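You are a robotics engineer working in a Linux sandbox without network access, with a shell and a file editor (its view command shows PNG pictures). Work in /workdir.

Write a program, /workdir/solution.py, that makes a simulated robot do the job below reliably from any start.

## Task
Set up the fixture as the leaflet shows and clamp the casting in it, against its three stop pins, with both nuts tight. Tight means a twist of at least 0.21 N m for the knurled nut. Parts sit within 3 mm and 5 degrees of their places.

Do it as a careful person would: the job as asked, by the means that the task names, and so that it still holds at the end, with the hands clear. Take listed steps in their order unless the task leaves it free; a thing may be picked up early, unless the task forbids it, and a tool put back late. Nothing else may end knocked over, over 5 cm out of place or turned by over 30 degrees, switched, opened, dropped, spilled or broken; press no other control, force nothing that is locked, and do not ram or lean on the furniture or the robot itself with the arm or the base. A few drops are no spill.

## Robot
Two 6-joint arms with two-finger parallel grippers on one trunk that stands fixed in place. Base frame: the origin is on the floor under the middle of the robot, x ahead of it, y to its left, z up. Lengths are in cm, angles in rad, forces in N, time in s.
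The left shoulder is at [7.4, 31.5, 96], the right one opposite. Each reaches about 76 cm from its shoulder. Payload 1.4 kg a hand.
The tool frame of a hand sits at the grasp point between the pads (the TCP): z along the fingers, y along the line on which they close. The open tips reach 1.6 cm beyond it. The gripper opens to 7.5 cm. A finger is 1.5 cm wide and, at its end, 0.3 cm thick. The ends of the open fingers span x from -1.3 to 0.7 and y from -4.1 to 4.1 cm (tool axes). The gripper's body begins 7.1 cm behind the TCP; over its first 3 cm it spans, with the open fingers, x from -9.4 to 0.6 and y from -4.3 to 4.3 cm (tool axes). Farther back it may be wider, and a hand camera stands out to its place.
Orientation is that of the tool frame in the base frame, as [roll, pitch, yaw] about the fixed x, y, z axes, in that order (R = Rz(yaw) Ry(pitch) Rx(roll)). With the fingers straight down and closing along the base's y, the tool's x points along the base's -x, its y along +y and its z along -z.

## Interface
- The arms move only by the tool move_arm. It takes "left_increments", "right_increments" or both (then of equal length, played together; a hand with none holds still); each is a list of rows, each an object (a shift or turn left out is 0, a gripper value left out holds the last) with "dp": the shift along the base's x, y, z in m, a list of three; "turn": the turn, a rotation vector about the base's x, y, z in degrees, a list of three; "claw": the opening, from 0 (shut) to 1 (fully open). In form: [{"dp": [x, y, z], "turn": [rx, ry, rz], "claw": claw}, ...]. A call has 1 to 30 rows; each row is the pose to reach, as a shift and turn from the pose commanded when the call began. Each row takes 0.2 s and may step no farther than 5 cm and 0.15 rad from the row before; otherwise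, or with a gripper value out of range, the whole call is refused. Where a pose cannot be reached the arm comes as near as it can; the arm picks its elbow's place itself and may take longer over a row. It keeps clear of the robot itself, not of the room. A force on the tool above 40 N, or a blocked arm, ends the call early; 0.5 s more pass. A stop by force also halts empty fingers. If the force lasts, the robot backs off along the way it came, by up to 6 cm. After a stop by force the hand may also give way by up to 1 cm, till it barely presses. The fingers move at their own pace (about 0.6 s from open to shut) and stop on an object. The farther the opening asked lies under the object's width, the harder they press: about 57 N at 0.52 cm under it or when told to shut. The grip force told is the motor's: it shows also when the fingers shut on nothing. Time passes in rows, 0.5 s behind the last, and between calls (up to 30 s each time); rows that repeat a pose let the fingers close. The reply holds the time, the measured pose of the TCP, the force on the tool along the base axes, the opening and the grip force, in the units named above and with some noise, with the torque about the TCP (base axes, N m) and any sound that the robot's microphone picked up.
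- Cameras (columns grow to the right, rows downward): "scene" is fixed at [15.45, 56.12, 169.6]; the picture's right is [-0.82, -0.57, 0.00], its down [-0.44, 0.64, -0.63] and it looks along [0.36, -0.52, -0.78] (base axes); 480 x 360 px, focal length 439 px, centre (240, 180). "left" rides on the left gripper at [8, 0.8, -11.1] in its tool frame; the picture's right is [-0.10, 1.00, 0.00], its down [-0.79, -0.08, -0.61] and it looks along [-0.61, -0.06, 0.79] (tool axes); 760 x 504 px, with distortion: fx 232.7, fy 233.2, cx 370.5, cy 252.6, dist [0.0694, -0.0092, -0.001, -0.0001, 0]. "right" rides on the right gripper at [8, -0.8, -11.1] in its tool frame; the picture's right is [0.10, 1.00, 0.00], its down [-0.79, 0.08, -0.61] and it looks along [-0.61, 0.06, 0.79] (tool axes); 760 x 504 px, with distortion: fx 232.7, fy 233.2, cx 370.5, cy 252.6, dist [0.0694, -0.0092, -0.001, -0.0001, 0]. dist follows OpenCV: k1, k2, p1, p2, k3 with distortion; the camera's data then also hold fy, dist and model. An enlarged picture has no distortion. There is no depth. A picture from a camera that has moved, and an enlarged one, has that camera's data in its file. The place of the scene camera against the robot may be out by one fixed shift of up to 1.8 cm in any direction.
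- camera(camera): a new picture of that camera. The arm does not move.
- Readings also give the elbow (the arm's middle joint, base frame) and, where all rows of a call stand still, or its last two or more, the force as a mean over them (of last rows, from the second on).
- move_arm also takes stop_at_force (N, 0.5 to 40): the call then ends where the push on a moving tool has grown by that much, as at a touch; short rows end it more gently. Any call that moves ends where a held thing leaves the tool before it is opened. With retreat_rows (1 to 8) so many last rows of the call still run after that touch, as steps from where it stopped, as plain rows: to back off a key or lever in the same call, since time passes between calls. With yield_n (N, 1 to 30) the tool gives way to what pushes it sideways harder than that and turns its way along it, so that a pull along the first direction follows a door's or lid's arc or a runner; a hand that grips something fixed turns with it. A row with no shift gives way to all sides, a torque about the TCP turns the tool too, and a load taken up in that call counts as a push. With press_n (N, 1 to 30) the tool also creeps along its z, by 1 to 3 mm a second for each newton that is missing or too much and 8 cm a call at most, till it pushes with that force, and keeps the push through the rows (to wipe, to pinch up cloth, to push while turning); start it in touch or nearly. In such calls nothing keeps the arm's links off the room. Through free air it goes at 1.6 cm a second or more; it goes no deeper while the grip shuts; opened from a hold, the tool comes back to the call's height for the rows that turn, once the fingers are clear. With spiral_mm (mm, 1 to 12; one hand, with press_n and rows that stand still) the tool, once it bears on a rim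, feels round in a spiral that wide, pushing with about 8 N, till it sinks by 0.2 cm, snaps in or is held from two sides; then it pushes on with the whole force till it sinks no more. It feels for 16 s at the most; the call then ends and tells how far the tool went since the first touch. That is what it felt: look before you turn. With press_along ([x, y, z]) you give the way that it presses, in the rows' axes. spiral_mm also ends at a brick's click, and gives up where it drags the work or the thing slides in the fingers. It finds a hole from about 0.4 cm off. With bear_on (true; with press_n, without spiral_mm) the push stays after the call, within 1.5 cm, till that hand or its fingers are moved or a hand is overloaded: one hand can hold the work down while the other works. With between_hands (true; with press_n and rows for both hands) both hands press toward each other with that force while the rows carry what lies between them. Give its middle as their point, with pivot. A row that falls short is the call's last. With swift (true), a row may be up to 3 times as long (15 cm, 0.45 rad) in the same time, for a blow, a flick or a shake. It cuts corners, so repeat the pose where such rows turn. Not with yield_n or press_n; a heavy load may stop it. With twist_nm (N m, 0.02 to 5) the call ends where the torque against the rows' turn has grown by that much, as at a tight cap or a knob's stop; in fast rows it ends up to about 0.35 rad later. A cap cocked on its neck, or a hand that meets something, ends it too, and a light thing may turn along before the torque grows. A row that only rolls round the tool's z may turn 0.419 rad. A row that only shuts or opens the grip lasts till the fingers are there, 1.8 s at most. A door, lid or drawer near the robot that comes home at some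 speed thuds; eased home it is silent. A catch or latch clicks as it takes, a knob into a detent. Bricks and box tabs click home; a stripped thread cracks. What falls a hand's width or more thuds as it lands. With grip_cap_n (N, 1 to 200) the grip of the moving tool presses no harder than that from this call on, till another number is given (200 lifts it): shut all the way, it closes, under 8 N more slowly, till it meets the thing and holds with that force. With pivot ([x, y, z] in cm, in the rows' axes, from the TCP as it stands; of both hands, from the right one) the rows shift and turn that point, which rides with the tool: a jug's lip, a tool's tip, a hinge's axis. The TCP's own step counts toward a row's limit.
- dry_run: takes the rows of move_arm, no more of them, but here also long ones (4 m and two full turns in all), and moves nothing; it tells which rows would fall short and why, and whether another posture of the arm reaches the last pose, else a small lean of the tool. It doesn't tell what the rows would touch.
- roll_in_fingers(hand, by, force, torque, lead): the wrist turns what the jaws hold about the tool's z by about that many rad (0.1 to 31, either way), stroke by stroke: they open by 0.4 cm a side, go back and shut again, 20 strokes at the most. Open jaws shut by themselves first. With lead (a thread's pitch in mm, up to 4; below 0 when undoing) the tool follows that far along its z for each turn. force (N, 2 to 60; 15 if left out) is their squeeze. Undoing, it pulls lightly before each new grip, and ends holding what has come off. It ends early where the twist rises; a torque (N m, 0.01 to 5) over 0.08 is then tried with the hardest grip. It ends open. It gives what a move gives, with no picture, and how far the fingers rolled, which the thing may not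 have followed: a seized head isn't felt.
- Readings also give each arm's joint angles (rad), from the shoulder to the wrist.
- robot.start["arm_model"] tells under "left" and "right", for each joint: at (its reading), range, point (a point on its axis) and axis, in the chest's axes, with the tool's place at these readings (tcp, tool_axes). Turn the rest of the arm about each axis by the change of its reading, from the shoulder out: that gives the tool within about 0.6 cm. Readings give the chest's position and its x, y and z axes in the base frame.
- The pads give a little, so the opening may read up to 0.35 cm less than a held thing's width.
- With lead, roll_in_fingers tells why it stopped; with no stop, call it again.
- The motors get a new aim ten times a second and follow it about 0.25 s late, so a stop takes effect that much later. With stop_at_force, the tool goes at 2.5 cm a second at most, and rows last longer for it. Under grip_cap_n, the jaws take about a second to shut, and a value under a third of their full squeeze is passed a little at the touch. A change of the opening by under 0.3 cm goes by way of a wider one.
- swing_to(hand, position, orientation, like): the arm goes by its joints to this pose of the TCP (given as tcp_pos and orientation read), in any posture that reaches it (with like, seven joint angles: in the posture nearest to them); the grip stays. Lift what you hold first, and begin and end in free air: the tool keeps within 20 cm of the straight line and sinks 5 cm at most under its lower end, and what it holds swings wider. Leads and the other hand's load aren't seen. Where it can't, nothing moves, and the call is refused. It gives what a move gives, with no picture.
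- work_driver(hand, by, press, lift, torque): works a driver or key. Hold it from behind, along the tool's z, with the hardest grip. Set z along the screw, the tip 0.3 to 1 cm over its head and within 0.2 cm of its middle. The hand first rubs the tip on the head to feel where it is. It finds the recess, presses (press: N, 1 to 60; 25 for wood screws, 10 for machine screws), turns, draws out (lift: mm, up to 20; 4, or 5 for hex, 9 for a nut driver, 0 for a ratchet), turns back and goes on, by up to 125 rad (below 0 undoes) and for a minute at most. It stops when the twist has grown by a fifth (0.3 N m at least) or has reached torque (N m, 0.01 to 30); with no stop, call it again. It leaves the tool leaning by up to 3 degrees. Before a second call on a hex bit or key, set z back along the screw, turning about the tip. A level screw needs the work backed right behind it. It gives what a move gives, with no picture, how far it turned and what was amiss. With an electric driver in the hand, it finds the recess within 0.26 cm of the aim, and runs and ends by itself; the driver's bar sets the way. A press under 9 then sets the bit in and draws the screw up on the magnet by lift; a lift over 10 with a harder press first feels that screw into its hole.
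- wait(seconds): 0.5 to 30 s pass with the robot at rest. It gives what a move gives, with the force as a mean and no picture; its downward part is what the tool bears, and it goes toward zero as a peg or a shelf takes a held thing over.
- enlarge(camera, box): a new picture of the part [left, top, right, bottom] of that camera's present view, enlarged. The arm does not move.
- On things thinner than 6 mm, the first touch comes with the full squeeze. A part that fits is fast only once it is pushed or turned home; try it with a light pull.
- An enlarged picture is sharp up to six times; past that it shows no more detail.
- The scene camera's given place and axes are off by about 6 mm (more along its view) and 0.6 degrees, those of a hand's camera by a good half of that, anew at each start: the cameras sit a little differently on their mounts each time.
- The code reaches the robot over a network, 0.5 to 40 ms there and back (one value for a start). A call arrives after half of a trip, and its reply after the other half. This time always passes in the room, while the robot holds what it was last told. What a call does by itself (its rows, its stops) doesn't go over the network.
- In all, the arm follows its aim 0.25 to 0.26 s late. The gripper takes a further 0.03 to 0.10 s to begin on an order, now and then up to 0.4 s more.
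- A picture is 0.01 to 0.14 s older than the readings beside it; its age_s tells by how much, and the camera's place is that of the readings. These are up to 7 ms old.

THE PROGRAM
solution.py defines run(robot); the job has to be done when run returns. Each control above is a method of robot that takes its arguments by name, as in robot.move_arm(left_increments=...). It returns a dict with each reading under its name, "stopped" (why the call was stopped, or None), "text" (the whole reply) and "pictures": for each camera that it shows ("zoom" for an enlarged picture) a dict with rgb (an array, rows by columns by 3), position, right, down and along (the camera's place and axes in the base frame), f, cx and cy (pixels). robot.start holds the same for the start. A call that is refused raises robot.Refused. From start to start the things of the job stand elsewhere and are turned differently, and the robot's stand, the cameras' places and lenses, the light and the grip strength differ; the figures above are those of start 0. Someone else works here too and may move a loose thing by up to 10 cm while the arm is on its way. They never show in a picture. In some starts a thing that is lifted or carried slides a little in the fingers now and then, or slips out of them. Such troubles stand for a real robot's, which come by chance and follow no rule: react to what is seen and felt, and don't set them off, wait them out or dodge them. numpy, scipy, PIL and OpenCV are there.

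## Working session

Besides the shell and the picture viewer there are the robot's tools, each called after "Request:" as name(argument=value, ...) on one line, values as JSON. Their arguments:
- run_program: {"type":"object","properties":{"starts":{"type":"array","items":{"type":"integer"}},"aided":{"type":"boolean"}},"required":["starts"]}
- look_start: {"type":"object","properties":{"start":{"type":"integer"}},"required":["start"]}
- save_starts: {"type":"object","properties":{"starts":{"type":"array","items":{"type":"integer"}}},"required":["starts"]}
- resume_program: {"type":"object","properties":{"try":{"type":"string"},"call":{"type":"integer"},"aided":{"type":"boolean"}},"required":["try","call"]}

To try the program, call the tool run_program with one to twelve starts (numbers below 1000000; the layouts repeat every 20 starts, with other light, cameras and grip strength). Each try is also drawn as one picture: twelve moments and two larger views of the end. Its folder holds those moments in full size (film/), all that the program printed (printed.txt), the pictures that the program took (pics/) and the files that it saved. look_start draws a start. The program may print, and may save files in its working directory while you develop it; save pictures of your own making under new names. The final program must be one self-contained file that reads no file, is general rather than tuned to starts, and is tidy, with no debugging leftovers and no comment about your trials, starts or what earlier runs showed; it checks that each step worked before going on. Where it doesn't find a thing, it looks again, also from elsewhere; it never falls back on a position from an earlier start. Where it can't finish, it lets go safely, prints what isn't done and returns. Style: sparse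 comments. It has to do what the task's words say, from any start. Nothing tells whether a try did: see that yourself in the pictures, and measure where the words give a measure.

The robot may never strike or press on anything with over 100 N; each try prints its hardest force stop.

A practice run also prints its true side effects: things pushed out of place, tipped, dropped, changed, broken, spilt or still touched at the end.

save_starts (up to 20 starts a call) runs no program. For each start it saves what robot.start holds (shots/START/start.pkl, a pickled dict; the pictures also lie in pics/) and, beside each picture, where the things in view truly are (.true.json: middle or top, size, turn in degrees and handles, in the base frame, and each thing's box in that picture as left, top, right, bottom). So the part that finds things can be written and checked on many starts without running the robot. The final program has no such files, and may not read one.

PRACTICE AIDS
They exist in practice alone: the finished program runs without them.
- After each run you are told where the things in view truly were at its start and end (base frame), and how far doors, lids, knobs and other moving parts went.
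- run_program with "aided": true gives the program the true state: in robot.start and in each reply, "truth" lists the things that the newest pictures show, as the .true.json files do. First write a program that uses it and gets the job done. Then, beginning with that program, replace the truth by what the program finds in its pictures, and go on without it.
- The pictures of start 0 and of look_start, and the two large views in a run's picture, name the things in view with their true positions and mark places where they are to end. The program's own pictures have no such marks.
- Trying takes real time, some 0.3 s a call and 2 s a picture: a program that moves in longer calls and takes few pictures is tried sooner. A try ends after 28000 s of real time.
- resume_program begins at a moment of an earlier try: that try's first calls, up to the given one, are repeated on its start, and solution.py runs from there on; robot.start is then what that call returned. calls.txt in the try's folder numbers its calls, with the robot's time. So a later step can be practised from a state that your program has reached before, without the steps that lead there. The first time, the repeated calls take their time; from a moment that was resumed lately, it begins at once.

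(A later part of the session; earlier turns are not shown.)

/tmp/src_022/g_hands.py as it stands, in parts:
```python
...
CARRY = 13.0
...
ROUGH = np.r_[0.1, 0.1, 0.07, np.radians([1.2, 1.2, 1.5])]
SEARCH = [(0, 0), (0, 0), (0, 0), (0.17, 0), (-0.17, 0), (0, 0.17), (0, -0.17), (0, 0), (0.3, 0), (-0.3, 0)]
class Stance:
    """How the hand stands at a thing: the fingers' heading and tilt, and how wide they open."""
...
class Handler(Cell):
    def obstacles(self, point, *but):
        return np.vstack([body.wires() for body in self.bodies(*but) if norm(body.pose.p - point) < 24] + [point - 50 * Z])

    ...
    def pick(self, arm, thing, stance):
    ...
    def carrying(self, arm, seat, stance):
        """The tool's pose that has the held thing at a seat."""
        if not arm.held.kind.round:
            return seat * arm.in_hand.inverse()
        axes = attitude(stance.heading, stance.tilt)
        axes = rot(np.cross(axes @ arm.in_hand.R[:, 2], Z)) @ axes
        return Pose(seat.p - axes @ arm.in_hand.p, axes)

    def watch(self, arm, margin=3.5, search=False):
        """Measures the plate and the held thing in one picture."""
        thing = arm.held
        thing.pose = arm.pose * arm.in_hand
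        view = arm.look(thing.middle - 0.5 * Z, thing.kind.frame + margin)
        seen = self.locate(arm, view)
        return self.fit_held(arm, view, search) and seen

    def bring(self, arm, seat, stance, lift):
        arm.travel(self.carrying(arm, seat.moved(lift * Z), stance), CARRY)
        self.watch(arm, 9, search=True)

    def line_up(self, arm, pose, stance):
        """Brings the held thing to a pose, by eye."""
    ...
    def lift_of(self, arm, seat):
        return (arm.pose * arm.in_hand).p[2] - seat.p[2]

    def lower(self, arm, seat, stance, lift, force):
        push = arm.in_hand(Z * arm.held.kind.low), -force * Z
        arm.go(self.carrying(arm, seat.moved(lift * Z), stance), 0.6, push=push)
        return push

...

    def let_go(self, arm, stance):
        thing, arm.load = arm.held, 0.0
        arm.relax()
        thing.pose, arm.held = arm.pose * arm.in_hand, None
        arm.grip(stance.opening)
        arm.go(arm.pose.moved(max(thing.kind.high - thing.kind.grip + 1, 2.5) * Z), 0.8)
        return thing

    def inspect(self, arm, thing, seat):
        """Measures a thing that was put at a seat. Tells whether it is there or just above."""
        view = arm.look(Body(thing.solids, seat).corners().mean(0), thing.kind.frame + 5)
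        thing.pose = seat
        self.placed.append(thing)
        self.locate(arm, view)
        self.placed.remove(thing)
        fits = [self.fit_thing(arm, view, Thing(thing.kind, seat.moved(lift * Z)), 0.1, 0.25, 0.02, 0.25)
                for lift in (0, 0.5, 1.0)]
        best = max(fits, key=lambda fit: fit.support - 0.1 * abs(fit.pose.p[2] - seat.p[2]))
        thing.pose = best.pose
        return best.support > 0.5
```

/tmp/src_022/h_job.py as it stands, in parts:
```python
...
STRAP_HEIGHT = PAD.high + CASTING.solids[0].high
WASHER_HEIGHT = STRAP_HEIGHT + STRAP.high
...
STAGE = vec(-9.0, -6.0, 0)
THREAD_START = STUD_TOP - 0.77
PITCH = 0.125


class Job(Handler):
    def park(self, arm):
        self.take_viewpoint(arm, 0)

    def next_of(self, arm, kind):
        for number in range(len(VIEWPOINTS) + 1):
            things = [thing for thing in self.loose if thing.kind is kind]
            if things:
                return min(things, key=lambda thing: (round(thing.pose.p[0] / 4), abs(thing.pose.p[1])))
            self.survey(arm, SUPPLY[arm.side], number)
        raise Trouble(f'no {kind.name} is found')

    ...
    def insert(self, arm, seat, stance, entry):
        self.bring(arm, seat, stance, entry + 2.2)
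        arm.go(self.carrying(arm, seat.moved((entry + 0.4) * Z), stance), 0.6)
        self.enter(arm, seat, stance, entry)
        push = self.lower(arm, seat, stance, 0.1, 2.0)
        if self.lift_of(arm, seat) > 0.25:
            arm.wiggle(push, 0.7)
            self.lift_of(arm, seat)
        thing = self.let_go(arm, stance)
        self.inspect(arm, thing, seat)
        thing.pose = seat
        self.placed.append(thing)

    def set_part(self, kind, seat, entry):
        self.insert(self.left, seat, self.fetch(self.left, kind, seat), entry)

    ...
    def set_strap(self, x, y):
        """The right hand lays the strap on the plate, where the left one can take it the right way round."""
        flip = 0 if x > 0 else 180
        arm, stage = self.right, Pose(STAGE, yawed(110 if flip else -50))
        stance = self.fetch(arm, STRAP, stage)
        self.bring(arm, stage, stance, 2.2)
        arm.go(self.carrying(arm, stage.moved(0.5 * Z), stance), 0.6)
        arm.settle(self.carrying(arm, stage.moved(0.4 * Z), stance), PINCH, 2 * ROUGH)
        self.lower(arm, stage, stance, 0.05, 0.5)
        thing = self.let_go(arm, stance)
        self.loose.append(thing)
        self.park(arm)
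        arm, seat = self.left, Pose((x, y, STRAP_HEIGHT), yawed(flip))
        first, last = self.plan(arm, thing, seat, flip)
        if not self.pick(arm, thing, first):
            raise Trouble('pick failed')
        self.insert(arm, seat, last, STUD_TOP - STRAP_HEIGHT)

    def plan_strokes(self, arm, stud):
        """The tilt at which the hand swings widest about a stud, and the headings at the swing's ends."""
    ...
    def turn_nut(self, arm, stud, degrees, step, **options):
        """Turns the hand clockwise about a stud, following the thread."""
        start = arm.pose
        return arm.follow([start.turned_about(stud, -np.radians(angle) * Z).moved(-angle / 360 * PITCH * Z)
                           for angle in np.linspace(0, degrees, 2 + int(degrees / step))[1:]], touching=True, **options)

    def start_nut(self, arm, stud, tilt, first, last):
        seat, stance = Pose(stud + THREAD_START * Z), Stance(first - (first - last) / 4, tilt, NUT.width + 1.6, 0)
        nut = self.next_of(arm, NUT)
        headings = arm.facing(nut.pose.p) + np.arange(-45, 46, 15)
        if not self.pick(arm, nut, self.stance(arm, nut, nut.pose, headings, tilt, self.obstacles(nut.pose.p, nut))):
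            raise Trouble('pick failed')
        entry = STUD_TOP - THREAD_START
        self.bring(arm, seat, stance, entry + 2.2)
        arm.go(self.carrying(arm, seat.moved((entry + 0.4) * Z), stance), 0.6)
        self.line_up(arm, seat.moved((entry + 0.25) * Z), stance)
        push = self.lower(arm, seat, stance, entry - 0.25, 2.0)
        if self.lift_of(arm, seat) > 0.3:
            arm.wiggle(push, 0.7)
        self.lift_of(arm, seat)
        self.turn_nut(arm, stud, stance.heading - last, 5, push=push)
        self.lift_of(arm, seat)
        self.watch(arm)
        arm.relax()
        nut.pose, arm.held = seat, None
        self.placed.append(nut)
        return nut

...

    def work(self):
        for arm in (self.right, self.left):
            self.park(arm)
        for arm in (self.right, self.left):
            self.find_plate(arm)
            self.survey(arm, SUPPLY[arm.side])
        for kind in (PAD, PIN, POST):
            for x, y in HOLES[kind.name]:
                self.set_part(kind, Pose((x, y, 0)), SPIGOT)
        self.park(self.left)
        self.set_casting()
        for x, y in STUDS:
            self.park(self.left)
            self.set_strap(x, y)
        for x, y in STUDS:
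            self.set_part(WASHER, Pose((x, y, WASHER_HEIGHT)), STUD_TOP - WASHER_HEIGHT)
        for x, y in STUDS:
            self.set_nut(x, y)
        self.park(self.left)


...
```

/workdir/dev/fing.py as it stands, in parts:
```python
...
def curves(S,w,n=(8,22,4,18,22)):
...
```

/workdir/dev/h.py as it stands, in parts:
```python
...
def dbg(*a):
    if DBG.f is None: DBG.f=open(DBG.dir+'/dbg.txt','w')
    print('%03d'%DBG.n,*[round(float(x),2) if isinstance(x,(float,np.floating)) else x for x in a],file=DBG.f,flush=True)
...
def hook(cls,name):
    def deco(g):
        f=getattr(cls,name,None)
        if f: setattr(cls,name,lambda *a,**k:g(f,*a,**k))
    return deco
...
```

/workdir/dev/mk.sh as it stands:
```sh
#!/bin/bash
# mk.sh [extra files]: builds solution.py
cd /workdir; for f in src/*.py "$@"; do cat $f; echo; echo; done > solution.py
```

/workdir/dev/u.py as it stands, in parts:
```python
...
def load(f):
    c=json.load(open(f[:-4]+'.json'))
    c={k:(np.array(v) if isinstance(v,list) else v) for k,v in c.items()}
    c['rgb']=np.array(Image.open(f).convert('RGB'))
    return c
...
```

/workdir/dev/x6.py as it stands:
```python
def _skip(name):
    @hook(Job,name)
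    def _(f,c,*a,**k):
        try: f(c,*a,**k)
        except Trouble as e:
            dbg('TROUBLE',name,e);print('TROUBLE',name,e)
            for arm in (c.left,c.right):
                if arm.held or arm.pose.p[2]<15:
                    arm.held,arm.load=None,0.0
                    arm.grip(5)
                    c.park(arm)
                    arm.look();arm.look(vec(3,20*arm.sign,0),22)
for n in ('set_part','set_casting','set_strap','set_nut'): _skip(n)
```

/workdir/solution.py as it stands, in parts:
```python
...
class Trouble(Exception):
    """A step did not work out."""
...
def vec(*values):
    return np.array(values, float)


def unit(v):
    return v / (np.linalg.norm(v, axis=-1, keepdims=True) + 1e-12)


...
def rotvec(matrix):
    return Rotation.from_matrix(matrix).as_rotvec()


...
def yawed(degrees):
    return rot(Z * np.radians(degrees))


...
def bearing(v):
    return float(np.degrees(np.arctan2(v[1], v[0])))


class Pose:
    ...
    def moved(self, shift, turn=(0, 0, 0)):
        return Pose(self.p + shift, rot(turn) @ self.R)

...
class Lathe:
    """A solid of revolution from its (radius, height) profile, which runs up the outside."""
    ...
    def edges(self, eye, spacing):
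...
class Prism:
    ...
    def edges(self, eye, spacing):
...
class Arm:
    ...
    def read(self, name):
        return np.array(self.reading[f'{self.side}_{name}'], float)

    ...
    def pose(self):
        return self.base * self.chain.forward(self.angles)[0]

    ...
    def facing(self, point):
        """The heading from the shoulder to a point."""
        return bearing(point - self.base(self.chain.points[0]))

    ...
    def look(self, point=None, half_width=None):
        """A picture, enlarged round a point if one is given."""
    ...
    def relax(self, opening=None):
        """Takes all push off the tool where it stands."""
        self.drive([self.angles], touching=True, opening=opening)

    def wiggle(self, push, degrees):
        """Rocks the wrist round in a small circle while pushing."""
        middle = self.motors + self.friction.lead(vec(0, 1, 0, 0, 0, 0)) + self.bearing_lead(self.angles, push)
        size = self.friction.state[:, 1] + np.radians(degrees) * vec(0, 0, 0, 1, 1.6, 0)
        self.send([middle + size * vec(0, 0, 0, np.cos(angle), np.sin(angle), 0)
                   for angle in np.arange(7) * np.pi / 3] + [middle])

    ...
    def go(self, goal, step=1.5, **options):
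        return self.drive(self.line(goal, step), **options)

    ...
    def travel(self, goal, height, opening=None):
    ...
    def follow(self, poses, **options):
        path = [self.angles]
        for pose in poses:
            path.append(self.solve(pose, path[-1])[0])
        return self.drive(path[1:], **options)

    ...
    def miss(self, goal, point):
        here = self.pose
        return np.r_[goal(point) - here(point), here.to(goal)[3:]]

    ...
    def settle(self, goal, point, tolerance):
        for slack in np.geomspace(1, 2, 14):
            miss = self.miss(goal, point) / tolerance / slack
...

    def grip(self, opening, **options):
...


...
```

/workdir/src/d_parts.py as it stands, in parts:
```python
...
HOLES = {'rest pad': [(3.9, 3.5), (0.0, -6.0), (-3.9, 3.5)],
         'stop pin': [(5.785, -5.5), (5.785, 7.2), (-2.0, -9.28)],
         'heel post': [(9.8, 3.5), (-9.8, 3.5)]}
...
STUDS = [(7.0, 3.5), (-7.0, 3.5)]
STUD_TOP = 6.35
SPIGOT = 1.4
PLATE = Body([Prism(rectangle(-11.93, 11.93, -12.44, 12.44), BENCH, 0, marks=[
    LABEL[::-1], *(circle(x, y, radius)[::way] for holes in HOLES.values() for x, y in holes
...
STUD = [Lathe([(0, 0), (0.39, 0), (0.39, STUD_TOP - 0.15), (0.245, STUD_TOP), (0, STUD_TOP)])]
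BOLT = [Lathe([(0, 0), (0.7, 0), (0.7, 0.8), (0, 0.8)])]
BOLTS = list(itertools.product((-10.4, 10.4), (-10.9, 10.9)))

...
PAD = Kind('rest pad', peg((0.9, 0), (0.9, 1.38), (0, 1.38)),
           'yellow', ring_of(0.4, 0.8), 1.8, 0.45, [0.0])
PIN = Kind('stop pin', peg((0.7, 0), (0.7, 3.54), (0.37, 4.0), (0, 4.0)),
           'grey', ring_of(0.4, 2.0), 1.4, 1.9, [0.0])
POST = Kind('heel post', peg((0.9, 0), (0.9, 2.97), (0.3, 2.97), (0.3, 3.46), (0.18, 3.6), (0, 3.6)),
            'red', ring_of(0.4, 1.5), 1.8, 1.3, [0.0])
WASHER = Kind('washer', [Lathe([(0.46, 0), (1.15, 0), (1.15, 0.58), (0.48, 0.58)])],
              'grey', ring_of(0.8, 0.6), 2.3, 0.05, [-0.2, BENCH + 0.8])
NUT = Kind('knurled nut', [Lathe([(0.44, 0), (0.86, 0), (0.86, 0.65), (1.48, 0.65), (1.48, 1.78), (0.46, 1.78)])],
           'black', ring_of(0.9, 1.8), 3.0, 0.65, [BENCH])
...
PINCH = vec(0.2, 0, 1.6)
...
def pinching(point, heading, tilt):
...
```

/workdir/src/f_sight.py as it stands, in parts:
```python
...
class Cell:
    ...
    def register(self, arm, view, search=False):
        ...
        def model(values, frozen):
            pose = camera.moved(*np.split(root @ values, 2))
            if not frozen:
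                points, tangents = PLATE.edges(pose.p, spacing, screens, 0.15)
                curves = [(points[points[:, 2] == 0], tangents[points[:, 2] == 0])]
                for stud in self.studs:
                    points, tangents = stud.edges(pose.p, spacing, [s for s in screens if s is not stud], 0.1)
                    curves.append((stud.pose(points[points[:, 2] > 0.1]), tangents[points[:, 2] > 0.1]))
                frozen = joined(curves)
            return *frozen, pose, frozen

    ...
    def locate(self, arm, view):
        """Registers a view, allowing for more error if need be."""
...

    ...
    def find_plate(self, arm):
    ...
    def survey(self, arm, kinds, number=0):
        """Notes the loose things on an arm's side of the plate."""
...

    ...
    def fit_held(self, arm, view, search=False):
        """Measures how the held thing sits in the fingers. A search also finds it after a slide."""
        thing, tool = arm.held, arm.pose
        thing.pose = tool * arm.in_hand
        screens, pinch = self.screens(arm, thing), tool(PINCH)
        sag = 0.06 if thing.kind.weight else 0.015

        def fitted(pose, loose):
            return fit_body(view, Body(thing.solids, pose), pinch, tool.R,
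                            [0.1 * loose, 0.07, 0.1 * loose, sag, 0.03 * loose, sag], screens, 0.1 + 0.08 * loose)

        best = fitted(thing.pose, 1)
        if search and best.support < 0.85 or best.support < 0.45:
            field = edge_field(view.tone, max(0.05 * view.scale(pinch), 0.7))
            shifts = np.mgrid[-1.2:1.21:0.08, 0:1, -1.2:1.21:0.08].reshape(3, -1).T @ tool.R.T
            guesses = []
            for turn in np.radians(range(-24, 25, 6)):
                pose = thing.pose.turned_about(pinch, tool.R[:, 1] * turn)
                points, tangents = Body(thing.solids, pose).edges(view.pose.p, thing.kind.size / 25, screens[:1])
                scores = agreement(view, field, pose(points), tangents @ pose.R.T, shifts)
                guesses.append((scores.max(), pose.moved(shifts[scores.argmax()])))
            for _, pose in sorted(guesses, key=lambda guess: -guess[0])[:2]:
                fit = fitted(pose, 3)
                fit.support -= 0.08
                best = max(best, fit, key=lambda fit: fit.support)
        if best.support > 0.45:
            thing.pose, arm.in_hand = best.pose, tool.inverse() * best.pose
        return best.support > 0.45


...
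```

View /tmp/m.png

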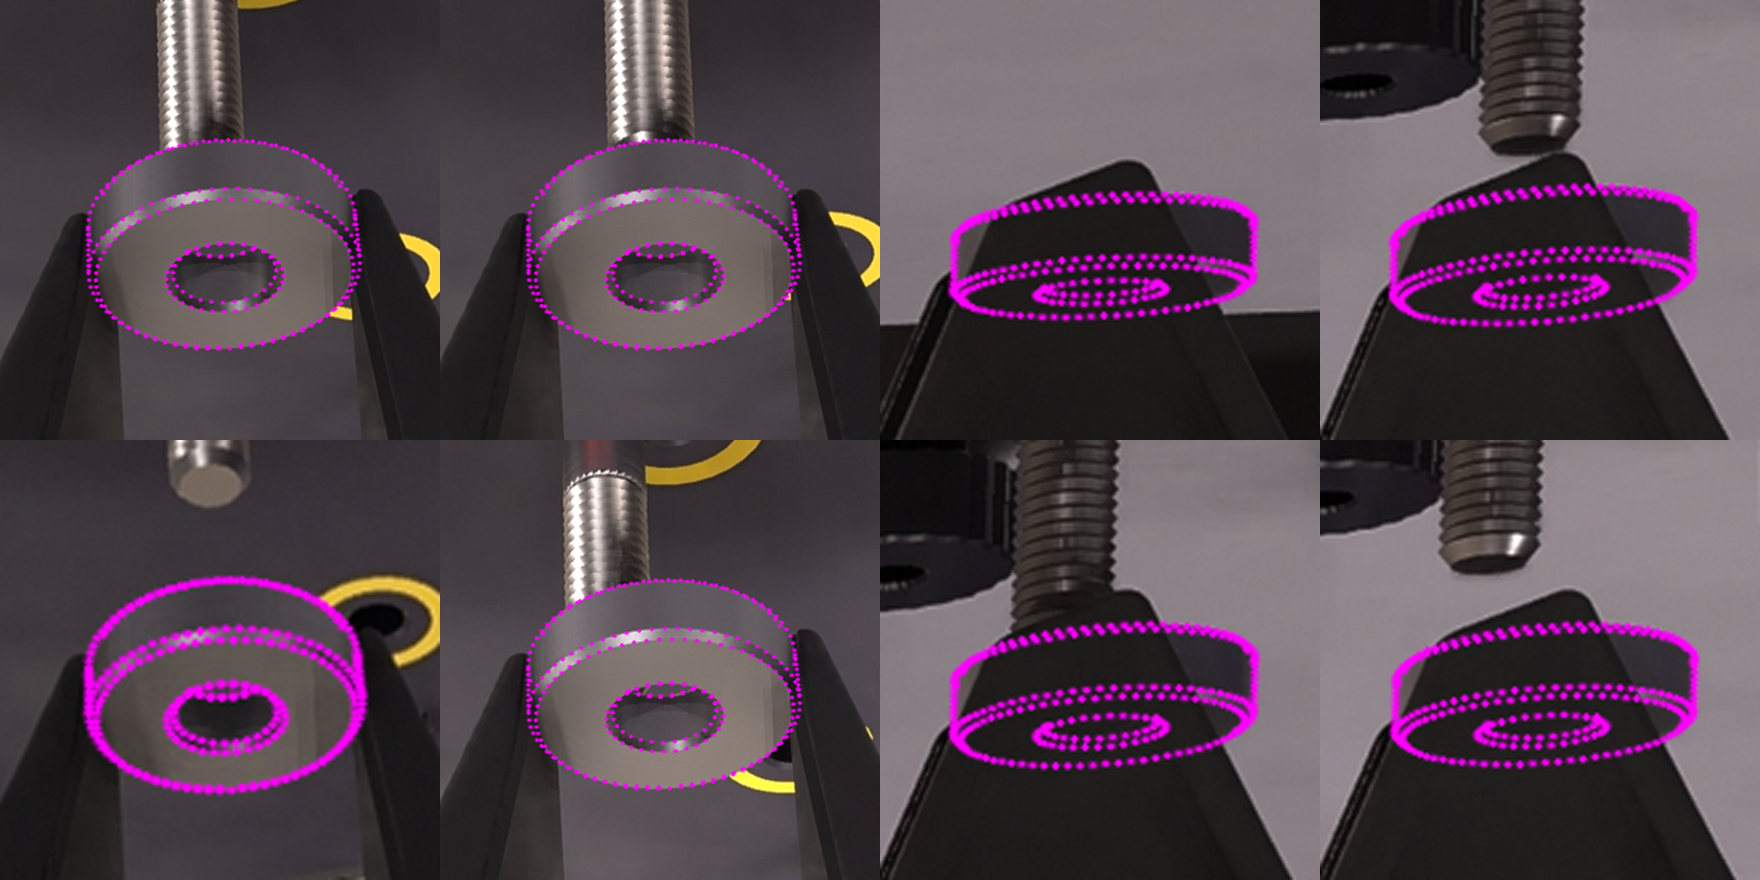

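```bash
cd /workdir; for s in 2 3; do grep -c PLAN runs/021_start$s/dbg.txt; tail -9 runs/021_start$s/dbg.txt | cut -c1-220; python3 - <<E
import pickle
st,log=pickle.load(open('runs/021_start$s/log.pkl','rb'))
for name,k,r in log[-3:]:
    if 't' in r: print(name,len(k.get('left_increments',[])),r['t'],r['left_tcp_pos'],r['left_gripper_width'],r['left_finger_force'],r['left_wrist_force'],r['text'].split('\n')[0][:150], [l for l in r['text'].split('\n') if 'sound' in l or 'heard' in l])
E
done; python3 - <<'E'
import pickle,numpy as np
st=pickle.load(open('/workdir/shots/0/start.pkl','rb'))
print(np.degrees(st['arm_model']['left']['range']).round(), np.round(st['arm_model']['left']['point'],1), st['arm_model']['left']['tcp'])
E
```

```text
6
127 PLAN stop pin [ 6.81 18.26 -0.00] [ 5.79  7.20  0.00] h-12 t29 o3.4 m0.80 h-8 t29 o2.6 m0.75 2.3
128   travel l [-0.13 -0.06 -0.04 -0.29 -0.01 -0.28] elb 1.16 fr [-0.01 -0.48  0.20 -0.20  0.17  0.01] [ 0.19  0.84  0.58  0.56  0.31  0.35]
129  again stop pin True 0.89* 0.48 0.31 [-0.03  0.02 -0.24  0.21  0.03  0.00]
131  again stop pin True 0.79* [-0.06 -0.01  0.03  0.02  0.68 -0.00]
132   nudge [-0.16 -0.07 -0.82] -> [-0.12 -0.08 -0.12] [-0.30 -0.10 -0.30]
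133   nudge [-0.12 -0.08 -0.12] -> [-0.12  0.01 -0.07] [-0.00 -0.10 -0.10]
134   grip 0 1.27 54.7 [ 0.05 -0.01  0.01 -0.05 -0.19 -0.00]
135   go [ 0.17 -0.04  0.10 -0.10 -0.38 -0.00] F [-0.60 -1.60 -2.30]
136 STOPPED stopped in row 8 (left hand): the held thing left the tool; the commanded pose is now the measured one
move_arm 2 214.0 [58.64, 18.4, 79.04] 1.27 54.7 [1.4, -0.8, 2.1] t: 214.0 []
move_arm 5 215.5 [58.46, 18.5, 81.45] 1.27 55.2 [-0.6, -1.6, -2.3] t: 215.5 []
move_arm 11 217.7 [57.85, 9.09, 88.67] 0.01 42.0 [9.6, -5.0, 1.7] t: 217.7 []
6
154 PLAN stop pin [ 6.81 31.79 -0.01] [-2.00 -9.28  0.00] h2 t32 o3.4 m0.80 h-41 t32 o3.4 m0.80 2.3
155   travel l [-0.16 -0.28 -0.20 -0.07 -0.20 -0.03] elb 1.38 fr [-0.11 -0.23 -0.15 -0.12 -0.09  0.02] [ 0.26  0.94  0.46  0.38  0.38  0.34]
156  again stop pin True 0.92* 0.52 0.45 [ 0.10  0.25 -0.14  0.41  0.04  0.00]
158  again stop pin True 0.85* [-0.04 -0.07  0.02 -0.04  0.25  0.00]
159   nudge [-0.05 -0.04 -0.72] -> [-0.24 -0.02 -0.24] [ 0.20  0.50  0.10]
160   nudge [-0.24 -0.02 -0.24] -> [-0.06 -0.05 -0.03] [ 0.20  0.00  0.10]
161   grip 0 1.28 51.1 [-0.08 -0.00 -0.07 -0.01  0.32 -0.00]
162   go [ 0.14 -0.02  0.21 -0.00 -0.16 -0.03] F [-0.90 -0.20 -1.80]
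163 STOPPED stopped in row 7 (left hand): the held thing left the tool; the commanded pose is now the measured one
move_arm 2 244.8 [58.39, 32.03, 79.07] 1.28 51.1 [-2.3, -0.3, 1.1] t: 244.8 []
move_arm 5 246.4 [58.23, 32.06, 81.35] 1.28 51.4 [-0.9, -0.2, -1.8] t: 246.4 []
move_arm 23 248.4 [58.56, 30.44, 88.98] 0.0 39.4 [2.4, -0.6, 0.0] t: 248.4 []
[[-148.  173.]
 [ -88.  118.]
 [   0.    0.]
 [   2.  175.]
 [ -88.   88.]
 [   2.  178.]
 [-118.  118.]] [[ 6.  30.  -4.1]
 [ 7.4 31.5  0. ]
 [ 7.4 31.5  0. ]
 [ 8.1 32.3 26.4]
 [25.3 50.7 27.2]
 [28.1 53.7 19.9]
 [25.4 50.9 16.3]] [21.07, 51.1, 3.15]
```

```bash
cd /workdir; python3 - <<'E'
def sub(p,a,b):
    s=open(p).read();assert s.count(a)==1,(p,a,s.count(a));open(p,'w').write(s.replace(a,b))
p='src/d_parts.py'
sub(p,"""[Lathe([(0.46, 0), (1.15, 0), (1.15, 0.58), (0.48, 0.58)])],""","""[Lathe([(0.495, 0), (1.085, 0), (1.145, 0.06), (1.145, 0.54), (1.085, 0.6), (0.495, 0.6),
                                (0.435, 0.54), (0.435, 0.06)])],""")
sub(p,"(0.86, 0), (0.86, 0.65), (1.48, 0.65), (1.48, 1.78), (0.46, 1.78)","(0.87, 0), (0.87, 0.6), (1.475, 0.6), (1.475, 1.78), (0.47, 1.78)")
sub(p,"(0.7, 0), (0.7, 0.8), (0, 0.8)","(0.66, 0), (0.66, 0.86), (0, 0.86)")
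sub(p,"(-10.4, 10.4), (-10.9, 10.9)","(-10.47, 10.47), (-10.97, 10.97)")
sub(p,"SPIGOT = 1.4\n","STUD_RIM = 6.2\nSPIGOT = 1.4\n")
p='src/f_sight.py'
sub(p,"""                for stud in self.studs:
                    points, tangents = stud.edges(pose.p, spacing, [s for s in screens if s is not stud], 0.1)
                    curves.append((stud.pose(points[points[:, 2] > 0.1]), tangents[points[:, 2] > 0.1]))
""","""                for post in self.studs + [thing for thing in self.placed if thing.kind in (PIN, POST)]:
                    points, tangents = post.edges(pose.p, spacing, [s for s in screens if s is not post], 0.1)
                    curves.append((post.pose(points[points[:, 2] > 0.1]), tangents[points[:, 2] > 0.1]))
""")
sub(p,"""        best = fitted(thing.pose, 1)
""","""        ray = unit(pinch - view.pose.p)
        best = max((fitted(thing.pose.moved(depth * ray), 1) for depth in ((0, -0.35, 0.35) if search else (0,))),
                   key=lambda fit: fit.support)
""")
p='src/g_hands.py'
s=open(p).read()
a=s.index("    def lower(self");b=s.index("    def let_go")
s=s[:a]+'''    def sink(self, arm, seat, stance):
        """Presses the held thing toward its seat for as long as it goes. Gives the height that is left."""
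        lift = self.lift_of(arm, seat)
        for _ in range(4):
            if lift < 0.2:
                break
            push = arm.in_hand(Z * arm.held.kind.low), -1.5 * Z
            arm.go(self.carrying(arm, seat.moved(max(lift - 0.9, 0.05) * Z if lift < 1 else (lift - 0.3) * Z), stance), 0.6, push=push)
            if self.lift_of(arm, seat) > max(lift - 0.4, 0.2):
                arm.wiggle(push, 0.7)
            before, lift = lift, self.lift_of(arm, seat)
            if lift > before - 0.15:
                break
        return lift

    def enter(self, arm, seat, stance, entry):
        """Gets the held thing into its hole or onto its stud, which it meets at the entry's height over the seat."""
        self.bring(arm, seat, stance, entry + 2.2)
        bias = np.zeros(3)
        for offset in SEARCH:
            aim = seat.moved(bias + yawed(stance.heading) @ vec(*offset, 0))
            arm.go(self.carrying(arm, aim.moved((entry + 0.45) * Z), stance), 0.6, touching=True)
            self.line_up(arm, aim.moved((entry + 0.3) * Z), stance)
            arm.go(self.carrying(arm, aim.moved((entry - 0.2) * Z), stance), 0.3, touching=True)
            self.sink(arm, aim, stance)
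            arm.relax()
            seen, lift = self.watch(arm), self.lift_of(arm, seat)
            if lift < min(entry - 0.45, 0.8):
                return
            if seen and lift > entry - 0.45:
                # It stands on the rim, so its height is known, and with that its distance from the camera.
                ray = unit((arm.pose * arm.in_hand)(Z * arm.held.kind.low) - (arm.pose * arm.mount).p)
                bias = ray / min(ray[2], -0.5) * np.clip(lift - entry + 0.05, -0.15, 0.15)
        raise Trouble(f'the {arm.held.kind.name} does not go into its place')

'''+s[b:]
open(p,'w').write(s)
p='src/h_job.py'
s=open(p).read()
a=s.index("        self.bring(arm, seat, stance, entry + 2.2)");b=s.index("        thing = self.let_go(arm, stance)\n        self.inspect(arm, thing, seat)")
s=s[:a]+"        self.enter(arm, seat, stance, entry)\n"+s[b:]
s=s.replace("        self.lower(arm, stage, stance, 0.05, 0.5)\n","        arm.go(self.carrying(arm, stage.moved(0.05 * Z), stance), 0.6, push=(PINCH, -0.5 * Z))\n")
s=s.replace("STUD_TOP - STRAP_HEIGHT","STUD_RIM - STRAP_HEIGHT").replace("STUD_TOP - WASHER_HEIGHT","STUD_RIM - WASHER_HEIGHT")
s=s.replace("THREAD_START = STUD_TOP - 0.77","THREAD_START = STUD_TOP - 0.8")
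a=s.index("    def start_nut");b=s.index("    def work")
s=s[:a]+'''    def start_nut(self, arm, stud, tilt):
        seat, stance = Pose(stud + THREAD_START * Z), Stance(arm.facing(stud) + 5, tilt, NUT.width + 1.6, 0)
        nut = self.next_of(arm, NUT)
        headings = arm.facing(nut.pose.p) + np.arange(-45, 46, 15)
        if not self.pick(arm, nut, self.stance(arm, nut, nut.pose, headings, tilt, self.obstacles(nut.pose.p, nut))):
            raise Trouble('pick failed')
        self.enter(arm, seat, stance, STUD_RIM - THREAD_START)
        nut.pose, arm.held = seat, None
        self.placed.append(nut)
        return nut

    def swing_back(self, arm, nut, heading, tilt):
        """Opens the fingers and swings them round the nut to a heading."""
        now = bearing(-arm.pose.R[:, 0])
        return arm.follow([pinching(nut.pose(NUT.grip * Z), angle, tilt)
                           for angle in np.linspace(now, heading, 2 + int(abs(heading - now) / 8))],
                          opening=NUT.width + 1.6, grip_cap_n=200)

    def measure_nut(self, arm, nut):
        seat = nut.pose
        self.placed.remove(nut)
        seen = self.inspect(arm, nut, seat, (0, -0.3, 0.3))
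        nut.pose = seat.moved((nut.pose.p[2] - seat.p[2]) * Z * seen)
        self.placed.append(nut)
        return seen

    def set_nut(self, x, y):
        arm, stud = self.left, vec(x, y, 0)
        tilt, first, last = self.plan_strokes(arm, stud)
        dbg('STROKES', tilt, first, last)
        nut = self.start_nut(arm, stud, tilt)
        for stroke in range(45):
            if stroke % 4 == 0:
                self.swing_back(arm, nut, arm.facing(stud) + 5, tilt)
                self.measure_nut(arm, nut)
            self.swing_back(arm, nut, first, tilt)
            dbg('  back', arm.miss(pinching(nut.pose(NUT.grip * Z), first, tilt), PINCH) * D, arm.twist(stud))
            done = self.turn_nut(arm, stud, first - last, 8, opening=0, grip_cap_n=14, twist_nm=0.3, push=(PINCH, -1.0 * Z))
            turned = first - bearing(-arm.pose.R[:, 0])
            dbg('  stroke', stroke, nut.pose.p[2], done, turned, arm.twist(stud), arm.read('finger_force'), arm.read('gripper_width'),
                arm.read('wrist_force'), arm.reading['t'])
            nut.pose = nut.pose.moved(-turned / 360 * PITCH * Z)
            if arm.read('gripper_width') < NUT.width - 0.9:
                raise Trouble('nut gone')
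            if not done:
                break
        for twist in TWISTS:
            self.swing_back(arm, nut, arm.facing(stud) + 15, tilt)
            self.measure_nut(arm, nut)
            arm.settle(pinching(nut.pose(NUT.grip * Z), arm.facing(stud) + 15, tilt), PINCH, 2 * ROUGH)
            arm.grip(0)
            start = bearing(-arm.pose.R[:, 0])
            dbg('  before', arm.twist(stud), arm.read('torque'))
            done = self.turn_nut(arm, stud, 36, 1.3, twist_nm=twist)
            dbg('  tighten', twist, done, start - bearing(-arm.pose.R[:, 0]), arm.twist(stud), arm.read('torque'), arm.read('wrist_force'), arm.reading['text'][:300])
        arm.grip(NUT.width + 1.6)
        arm.go(arm.pose.moved(3 * Z), 0.8)
        self.measure_nut(arm, nut)

'''+s[b:]
s=s.replace("PITCH = 0.125\n","PITCH = 0.125\nTWISTS = [0.35, 0.35]\n")
open(p,'w').write(s)
p='src/g_hands.py'
sub(p,"def inspect(self, arm, thing, seat):","def inspect(self, arm, thing, seat, lifts=(0, 0.5, 1.0)):")
sub(p,"for lift in (0, 0.5, 1.0)]","for lift in lifts]")
E
cat > dev/x9.py <<'E'
def station(c):
    arm=c.right
    arm.travel(pinching(vec(-3,-22,16),55,50),CARRY)
    c.locate(arm,arm.look(vec(0,0,2),18))
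@hook(Handler,'line_up')
def _(f,c,arm,*a,**k):
    f(c,arm,*a,**k)
    if WIT: c.watch(arm);c.right.look(arm.held.middle-1.5*Z,4);dbg('WITNESS',arm.held.kind.name,list(arm.in_hand.p),list(rotvec(arm.in_hand.R)))
WIT=True
def work(c):
    arm=c.left
    for a in (c.right,c.left): c.park(a)
    c.find_plate(c.right);c.park(c.right)
    c.find_plate(arm);c.survey(arm,[PAD,PIN,POST,WASHER,NUT])
    station(c)
    if int(c.robot.start['left_tcp_pos'][0]*100)%2==0:
        c.set_nut(*STUDS[0])
        TWISTS[:]=[.35,.35,.6,.9,1.3]
        c.set_nut(*STUDS[1])
    else:
        for kind,k in ((PAD,0),(PAD,2),(PIN,1),(PIN,0),(POST,0),(POST,1)): c.set_part(kind,Pose((*HOLES[kind.name][k],0)),SPIGOT)
        for x,y in STUDS: c.set_part(WASHER,Pose((x,y,WASHER_HEIGHT)),STUD_RIM-WASHER_HEIGHT)
    c.park(arm)
Job.work=work
E
dev/mk.sh dev/h.py dev/x6.py dev/x9.py; python3 -c "
exec(open('solution.py').read())"; grep -n "lower(" src/*.py
```

```text
(no output)
```

```bash
cd /workdir; python3 - <<'E'
def sub(p,a,b):
    s=open(p).read();assert s.count(a)==1,(p,a,s.count(a));open(p,'w').write(s.replace(a,b))
p='src/g_hands.py'
sub(p,"def sink(self, arm, seat, stance):","def sink(self, arm, seat, stance, entry):")
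sub(p,"seat.moved(max(lift - 0.9, 0.05) * Z if lift < 1 else (lift - 0.3) * Z)","seat.moved((0.1 if lift < entry - 0.5 else lift - 0.15) * Z)")
sub(p,"self.sink(arm, aim, stance)","self.sink(arm, aim, stance, entry)")
E
cat > dev/sub.py <<'E'
def sub(p,a,b):
    p='/workdir/'+p;s=open(p).read();assert s.count(a)==1,(p,a,s.count(a));open(p,'w').write(s.replace(a,b))
def between(p,a,b,new):
    p='/workdir/'+p;s=open(p).read();i=s.index(a);j=s.index(b,i) if b else len(s);open(p,'w').write(s[:i]+new+s[j:])
E
dev/mk.sh dev/h.py dev/x6.py dev/x9.py
```

```text
(no output)
```

Request:
run_program(starts=[7,10])

```text
start 7: the program ran to its end; ended at 1185 s after 311 calls; force stops 0; side effects: none; picture: runs/025_start7/film.png
truly, at the start (base frame, cm): rest pad middle [53.3, 31.7, 76.0], turned -90.0 degrees; rest pad middle [53.3, 22.7, 76.0], turned -90.0 degrees; rest pad middle [58.7, 27.2, 76.0], turned -90.0 degrees; stop pin middle [58.7, 31.7, 77.3], turned -90.0 degrees; stop pin middle [58.8, 18.3, 77.3], turned -90.0 degrees; stop pin middle [53.3, 18.3, 77.3], turned -90.0 degrees; heel post middle [53.3, 27.2, 77.1], turned -90.0 degrees; heel post middle [58.7, 22.8, 77.1], turned -90.0 degrees; master casting middle [54.9, -23.4, 76.3], turned -88.0 degrees; strap clamp middle [56.4, -37.1, 76.2], turned -94.0 degrees; thick washer middle [53.4, 39.5, 76.1], turned -90.0 degrees; strap clamp middle [55.3, -41.5, 76.2], turned -89.0 degrees; thick washer middle [58.6, 39.5, 76.1], turned -90.0 degrees; knurled nut middle [41.9, 30.2, 74.9], turned -101.0 degrees; knurled nut middle [44.9, 24.0, 74.9], turned -57.0 degrees
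truly, at the end (base frame, cm): rest pad middle [53.3, 31.7, 76.0], turned -90.0 degrees; rest pad middle [53.3, 22.7, 76.0], turned -90.0 degrees; rest pad middle [58.7, 27.2, 76.0], turned -90.0 degrees; stop pin middle [58.7, 31.7, 77.3], turned -90.0 degrees; stop pin middle [58.8, 18.3, 77.3], turned -90.0 degrees; stop pin middle [53.3, 18.3, 77.3], turned -90.0 degrees; heel post middle [53.3, 27.2, 77.1], turned -90.0 degrees; heel post middle [58.7, 22.8, 77.1], turned -90.0 degrees; master casting middle [54.9, -23.4, 76.3], turned -88.0 degrees; strap clamp middle [56.4, -37.1, 76.2], turned -94.0 degrees; thick washer middle [53.4, 39.5, 76.1], turned -90.0 degrees; strap clamp middle [55.3, -41.5, 76.2], turned -89.0 degrees; thick washer middle [58.6, 39.5, 76.1], turned -90.0 degrees; knurled nut middle [58.9, 3.5, 81.7], turned -124.0 degrees; knurled nut middle [45.1, 3.5, 81.7], turned -77.0 degrees; leaflet middle [78.9, -10.5, 87.3], turned -87.0 degrees

start 10: the program ran to its end; ended at 387 s after 274 calls; force stops 0; side effects: none; picture: runs/025_start10/film.png
truly, at the start (base frame, cm): rest pad middle [53.3, 31.7, 76.0], turned -90.0 degrees; rest pad middle [53.3, 22.7, 76.0], turned -90.0 degrees; rest pad middle [58.7, 27.2, 76.0], turned -90.0 degrees; stop pin middle [58.7, 31.7, 77.3], turned -90.0 degrees; stop pin middle [58.8, 18.3, 77.3], turned -90.0 degrees; stop pin middle [53.3, 18.3, 77.3], turned -90.0 degrees; heel post middle [53.3, 27.2, 77.1], turned -90.0 degrees; heel post middle [58.7, 22.8, 77.1], turned -90.0 degrees; master casting middle [50.6, -24.4, 76.3], turned -100.0 degrees; strap clamp middle [55.4, -36.5, 76.2], turned -89.0 degrees; thick washer middle [53.4, 39.5, 76.1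], turned -90.0 degrees; strap clamp middle [56.4, -44.1, 76.2], turned -90.0 degrees; thick washer middle [58.6, 39.5, 76.1], turned -90.0 degrees; knurled nut middle [44.5, 29.7, 74.9], turned -67.0 degrees; knurled nut middle [42.2, 23.3, 74.9], turned -109.0 degrees
truly, at the end (base frame, cm): rest pad middle [48.1, 3.5, 76.0], turned -109.0 degrees; rest pad middle [55.9, 3.5, 76.0], turned -93.0 degrees; rest pad middle [58.7, 27.2, 76.0], turned -90.0 degrees; stop pin middle [58.7, 31.7, 77.3], turned -90.0 degrees; stop pin middle [57.8, -5.5, 77.3], turned -127.0 degrees; stop pin middle [57.8, 7.2, 77.3], turned -114.0 degrees; heel post middle [61.8, 3.5, 77.1], turned -96.0 degrees; heel post middle [42.2, 3.5, 77.1], turned -87.0 degrees; master casting middle [50.6, -24.4, 76.3], turned -100.0 degrees; strap clamp middle [55.4, -36.5, 76.2], turned -89.0 degrees; thick washer middle [58.9, 3.5, 76.3], turned -128.0 degrees; strap clamp middle [56.4, -44.1, 76.2], turned -90.0 degrees; thick washer middle [45.1, 3.5, 76.3], turned -134.0 degrees; knurled nut middle [44.5, 29.7, 74.9], turned -67.0 degrees; knurled nut middle [42.2, 23.3, 74.9], turned -109.0 degrees; leaflet middle [81.7, 2.4, 87.3], turned -94.0 degrees
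```

```bash
cd /workdir; awk '/STROKES/{p=1} p' runs/025_start7/dbg.txt | cut -c1-260 | grep -v -e nudge -e ' reg ' -e '  back' -e travel -e '  go' -e again -e WITNESS -e ' held' | awk '!/  stroke/ || NR%3==0 || /False/' | head -120
```

```text
020 STROKES 44 28.35 -81.65
027   grip 0 2.86 52.6 [ 0.01  0.01  0.00  0.07 -0.01 -0.09]
043   lift 0.52 [-0.08  0.07]
044   lift 0.35 [ 0.01 -0.01]
045   lift -0.14 [ 0.06 -0.07]
047   lift -0.04 [ 0.09 -0.04]
049 INSPECT knurled nut True 0.72* 0.38 0.37 [ 0.00  0.01 -0.04  0.09  0.05 -0.00]
053   stroke 1 5.47 True 109.63 0.15 9.1 2.93 [-8.70  1.20  0.70] 89.2
059 INSPECT knurled nut True 0.72* 0.44 0.32 [ 0.01  0.01  0.00  0.06 -0.03  0.00]
065   stroke 6 5.28 True 109.1 0.2 10.2 3.0 [-11.80   1.80  -0.90] 139.9
069 INSPECT knurled nut True 0.73* 0.43 0.38 [ 0.00  0.02  0.00  0.12 -0.13 -0.00]
071   stroke 8 5.2 True 110.35 0.12 14.4 2.94 [-9.40  0.10  0.40] 160.7
077   stroke 11 5.09 True 109.13 0.15 14.4 2.9 [-13.70   2.70   2.10] 188.5
079 INSPECT knurled nut True 0.81* 0.51 0.50 [ 0.01  0.02 -0.00  0.03 -0.12  0.00]
083   stroke 13 5.01 True 110.17 0.17 14.3 2.88 [-8.10  0.80  0.10] 210.4
089 INSPECT knurled nut True 0.77* 0.39 0.36 [-0.02 -0.02  0.01 -0.43 -0.09 -0.00]
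095   stroke 18 4.83 True 109.39 0.17 10.6 2.97 [-7.70  0.30  1.70] 261.1
099 INSPECT knurled nut True 0.75* 0.39 0.37 [ 0.01 -0.04  0.01 -0.13 -0.22 -0.00]
101   stroke 20 4.76 True 110.03 0.24 11.6 2.85 [-9.40  0.10  0.30] 286.1
107   stroke 23 4.65 True 109.72 0.29 12.1 2.88 [-3.00 -1.80  0.10] 320.8
109 INSPECT knurled nut True 0.75* 0.44 0.74 [ 0.01 -0.05  0.15 -0.20 -0.20 -0.00]
113   stroke 25 4.72 True 109.93 0.18 11.6 2.87 [ 1.50 -2.70  0.90] 348.3
119 INSPECT knurled nut True 0.71* 0.42 0.71 [ 0.00 -0.01  0.15  0.06 -0.23 -0.00]
125   stroke 30 4.69 True 109.5 0.31 13.0 2.89 [-8.90 -0.90 -0.80] 412.1
129 INSPECT knurled nut True 0.73* 0.44 0.72 [ 0.01 -0.03  0.15 -0.15 -0.18 -0.00]
131   stroke 32 4.76 True 109.16 0.23 12.3 2.89 [-8.00  0.20  0.50] 439.6
137 STOPPED stopped in row 10 (left hand): the torque grew by the amount asked; the commanded pose is now the measured one
137   stroke 35 4.65 False 55.21 -0.18 15.3 2.92 [ 1.90 -0.80  0.20] 475.2
139 INSPECT knurled nut True 0.80* 0.51 0.78 [-0.01 -0.02  0.14 -0.08 -0.06 -0.00]
140   grip 0 2.84 52.9 [-0.04  0.02 -0.03  0.28  0.27  0.12]
140   before -0.24 [-0.27 -0.10 -0.21]
141   tighten 0.35 True 33.33 0.3 [-0.06 -0.01  0.27] [-5.60 -1.00  0.00] t: 489.9
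left_tcp_pos: [58.39, 4.05, 83.4]
left_orientation: [-3.081, 0.801, 2.421]
left_wrist_force: [-5.6, -1.0, 0.0]
left_torque: [-0.06, -0.01, 0.27]
left_gripper_width: 2.84
left_finger_force: 51.5
left_joint angles: [0.394, 0.857, 0.0, 1.354, 0.171, 1.279, -0.234]
left_elbow: [26.12, 21.52, 11
143 INSPECT knurled nut True 0.75* 0.44 0.39 [ 0.01 -0.00 -0.01  0.07  0.00 -0.00]
144   grip 0 2.88 52.7 [-0.02 -0.06 -0.02 -0.00  0.17  0.16]
144   before -0.29 [-0.27 -0.16 -0.27]
145 STOPPED stopped in row 15 (left hand): the torque grew by the amount asked; the commanded pose is now the measured one
145   tighten 0.35 False 13.0 -0.02 [-0.03  0.03 -0.02] [ 1.10 -0.10 -0.40] t: 501.4
left_tcp_pos: [58.25, 3.83, 83.25]
left_orientation: [-3.042, 0.792, 2.798]
left_wrist_force: [1.1, -0.1, -0.4]
left_torque: [-0.03, 0.03, -0.02]
left_gripper_width: 2.9
left_finger_force: 53.3
left_joint angles: [0.452, 0.829, 0.0, 1.419, 0.098, 1.548, 0.075]
left_elbow: [25.22, 20.54, 113
146   grip 4.6 4.55 0.0 [-0.01 -0.03  0.01 -0.08  0.03 -0.08]
148 INSPECT knurled nut True 0.76 0.79* 0.40 [ 0.00 -0.04 -0.04  0.13  0.27 -0.00]
148 STROKES 11 35.6 -104.4
157   grip 0 2.82 53.2 [ 0.16 -0.05 -0.01 -0.17 -0.40 -0.02]
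167   lift 0.46 [ 0.07  0.05]
168   lift 0.04 [ 0.06  0.04]
168   lift 0.04 [ 0.06  0.04]
170   lift -0.04 [ 0.07  0.02]
172 INSPECT knurled nut True 0.71 0.72 0.72* [ 0.04  0.04 -0.03  0.12 -0.50 -0.00]
174   stroke 0 5.52 True 139.75 0.08 13.6 2.93 [-6.50  4.20  0.10] 545.9
180   stroke 3 5.38 True 139.54 0.08 14.0 2.91 [-2.90  2.10  1.20] 580.1
182 INSPECT knurled nut True 0.74 0.60 0.74* [-0.07  0.09  0.10  0.05  0.07 -0.00]
186   stroke 5 5.38 True 139.37 0.08 14.7 2.93 [-4.00  3.50  0.70] 604.6
192 INSPECT knurled nut True 0.70 0.72* 0.71 [ 0.03  0.03 -0.11 -0.22 -0.23 -0.00]
198   stroke 10 5.03 True 139.36 0.09 14.4 2.91 [-3.20  3.40  0.60] 662.6
202 INSPECT knurled nut True 0.70 0.70 0.75* [-0.01  0.05  0.05 -0.21 -0.22  0.00]
204   stroke 12 4.99 True 139.41 0.07 13.6 2.88 [ 1.40 -1.30  2.60] 686.8
210   stroke 15 4.84 True 138.78 0.27 15.1 2.93 [-3.30  1.00  0.50] 721.2
212 INSPECT knurled nut True 0.75* 0.74 0.75 [ 0.07  0.03 -0.04  0.08 -0.46  0.00]
216   stroke 17 4.71 True 138.3 0.3 14.3 2.92 [-2.20  1.80  0.80] 749.4
222 INSPECT knurled nut True 0.69 0.44 0.73* [ 0.07  0.04  0.20 -0.03 -0.48 -0.00]
228   stroke 22 4.66 True 138.5 0.28 15.7 2.94 [-3.50  2.90  1.00] 818.9
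232 INSPECT knurled nut True 0.72 0.44 0.75* [ 0.06  0.04  0.20 -0.02 -0.52 -0.00]
234   stroke 24 4.76 True 138.36 0.25 14.4 2.91 [-2.50  1.10  1.00] 848.1
240   stroke 27 4.62 True 138.1 0.26 14.5 2.92 [-1.10  1.50  1.00] 888.0
242 INSPECT knurled nut True 0.76 0.46 0.77* [ 0.05  0.05  0.21 -0.08 -0.37 -0.00]
246   stroke 29 4.74 True 138.48 0.27 14.7 2.94 [-6.30  5.20 -0.30] 916.6
252 INSPECT knurled nut True 0.75* 0.47 0.72 [ 0.08  0.03  0.16 -0.24 -0.24 -0.00]
258   stroke 34 4.65 True 138.53 0.25 13.2 2.95 [-2.10  0.90  1.70] 984.7
262 INSPECT knurled nut True 0.72* 0.40 0.72 [ 0.07  0.03  0.21 -0.35 -0.17  0.00]
264   stroke 36 4.76 True 138.3 0.26 13.2 2.93 [-3.50  3.40  0.10] 1013.5
270   stroke 39 4.62 True 138.34 0.28 14.7 2.97 [-3.70  3.50  0.10] 1054.3
272 INSPECT knurled nut True 0.71 0.40 0.71* [ 0.05  0.04  0.21 -0.16 -0.38 -0.00]
276   stroke 41 4.73 True 138.49 0.25 15.4 2.95 [-3.20  2.50  0.20] 1082.9
282 INSPECT knurled nut True 0.71 0.42 0.73* [ 0.05  0.04  0.19 -0.20 -0.39 -0.00]
286 INSPECT knurled nut True 0.72 0.73 0.76* [ 0.01  0.01  0.07 -0.34 -0.14 -0.00]
287   grip 0 2.89 53.1 [-0.06  0.06 -0.02  0.01  0.26  0.34]
287   before -0.06 [-0.04 -0.06 -0.06]
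288 STOPPED stopped in row 4 (left hand): the torque grew by the amount asked; the commanded pose is now the measured one
288   tighten 0.35 False -0.01 0.0 [ 0.04 -0.02  0.00] [-0.20 -0.10 -0.60] t: 1133.3
left_tcp_pos: [44.65, 3.23, 83.31]
left_orientation: [-3.088, 0.197, 2.841]
left_wrist_force: [-0.2, -0.1, -0.6]
left_torque: [0.04, -0.02, 0.0]
left_gripper_width: 2.89
left_finger_force: 52.7
left_joint angles: [0.581, 0.845, 0.0, 1.201, 0.892, 1.574, 0.276]
left_elbow: [24.55, 18.15, 11
290 INSPECT knurled nut True 0.75* 0.75 0.73 [ 0.04 -0.00 -0.04 -0.20 -0.22  0.00]
291   grip 0 2.89 53.1 [-0.01 -0.03  0.02  0.24  0.04 -0.06]
291   before 0.01 [-0.09  0.00  0.01]
292 STOPPED stopped in row 4 (left hand): the torque grew by the amount asked; the commanded pose is now the measured one
292   tighten 0.35 False 0.12 -0.02 [-0.03 -0.10 -0.02] [-0.10 -0.30  0.50] t: 1138.8
left_tcp_pos: [44.68, 3.18, 83.31]
left_orientation: [-3.098, 0.196, 2.836]
left_wrist_force: [-0.1, -0.3, 0.5]
left_torque: [-0.03, -0.1, -0.02]
left_gripper_width: 2.89
left_finger_force: 53.0
left_joint angles: [0.585, 0.852, 0.0, 1.185, 0.906, 1.581, 0.274]
left_elbow: [24.37, 18.21, 1
294 INSPECT knurled nut True 0.73 0.71 0.78* [-0.03  0.05  0.09  0.00 -0.12 -0.00]
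296   grip 0 2.9 53.7 [ 0.03  0.05  0.02  0.15 -0.13  0.16]
296   before -0.06 [ 0.04  0.04 -0.06]
297 STOPPED stopped in row 16 (left hand): the torque grew by the amount asked; the commanded pose is now the measured one
297   tighten 0.6 False 14.77 0.05 [-0.03  0.05  0.05] [ 0.00  0.20  0.20] t: 1149.8
left_tcp_pos: [44.91, 3.09, 83.31]
```

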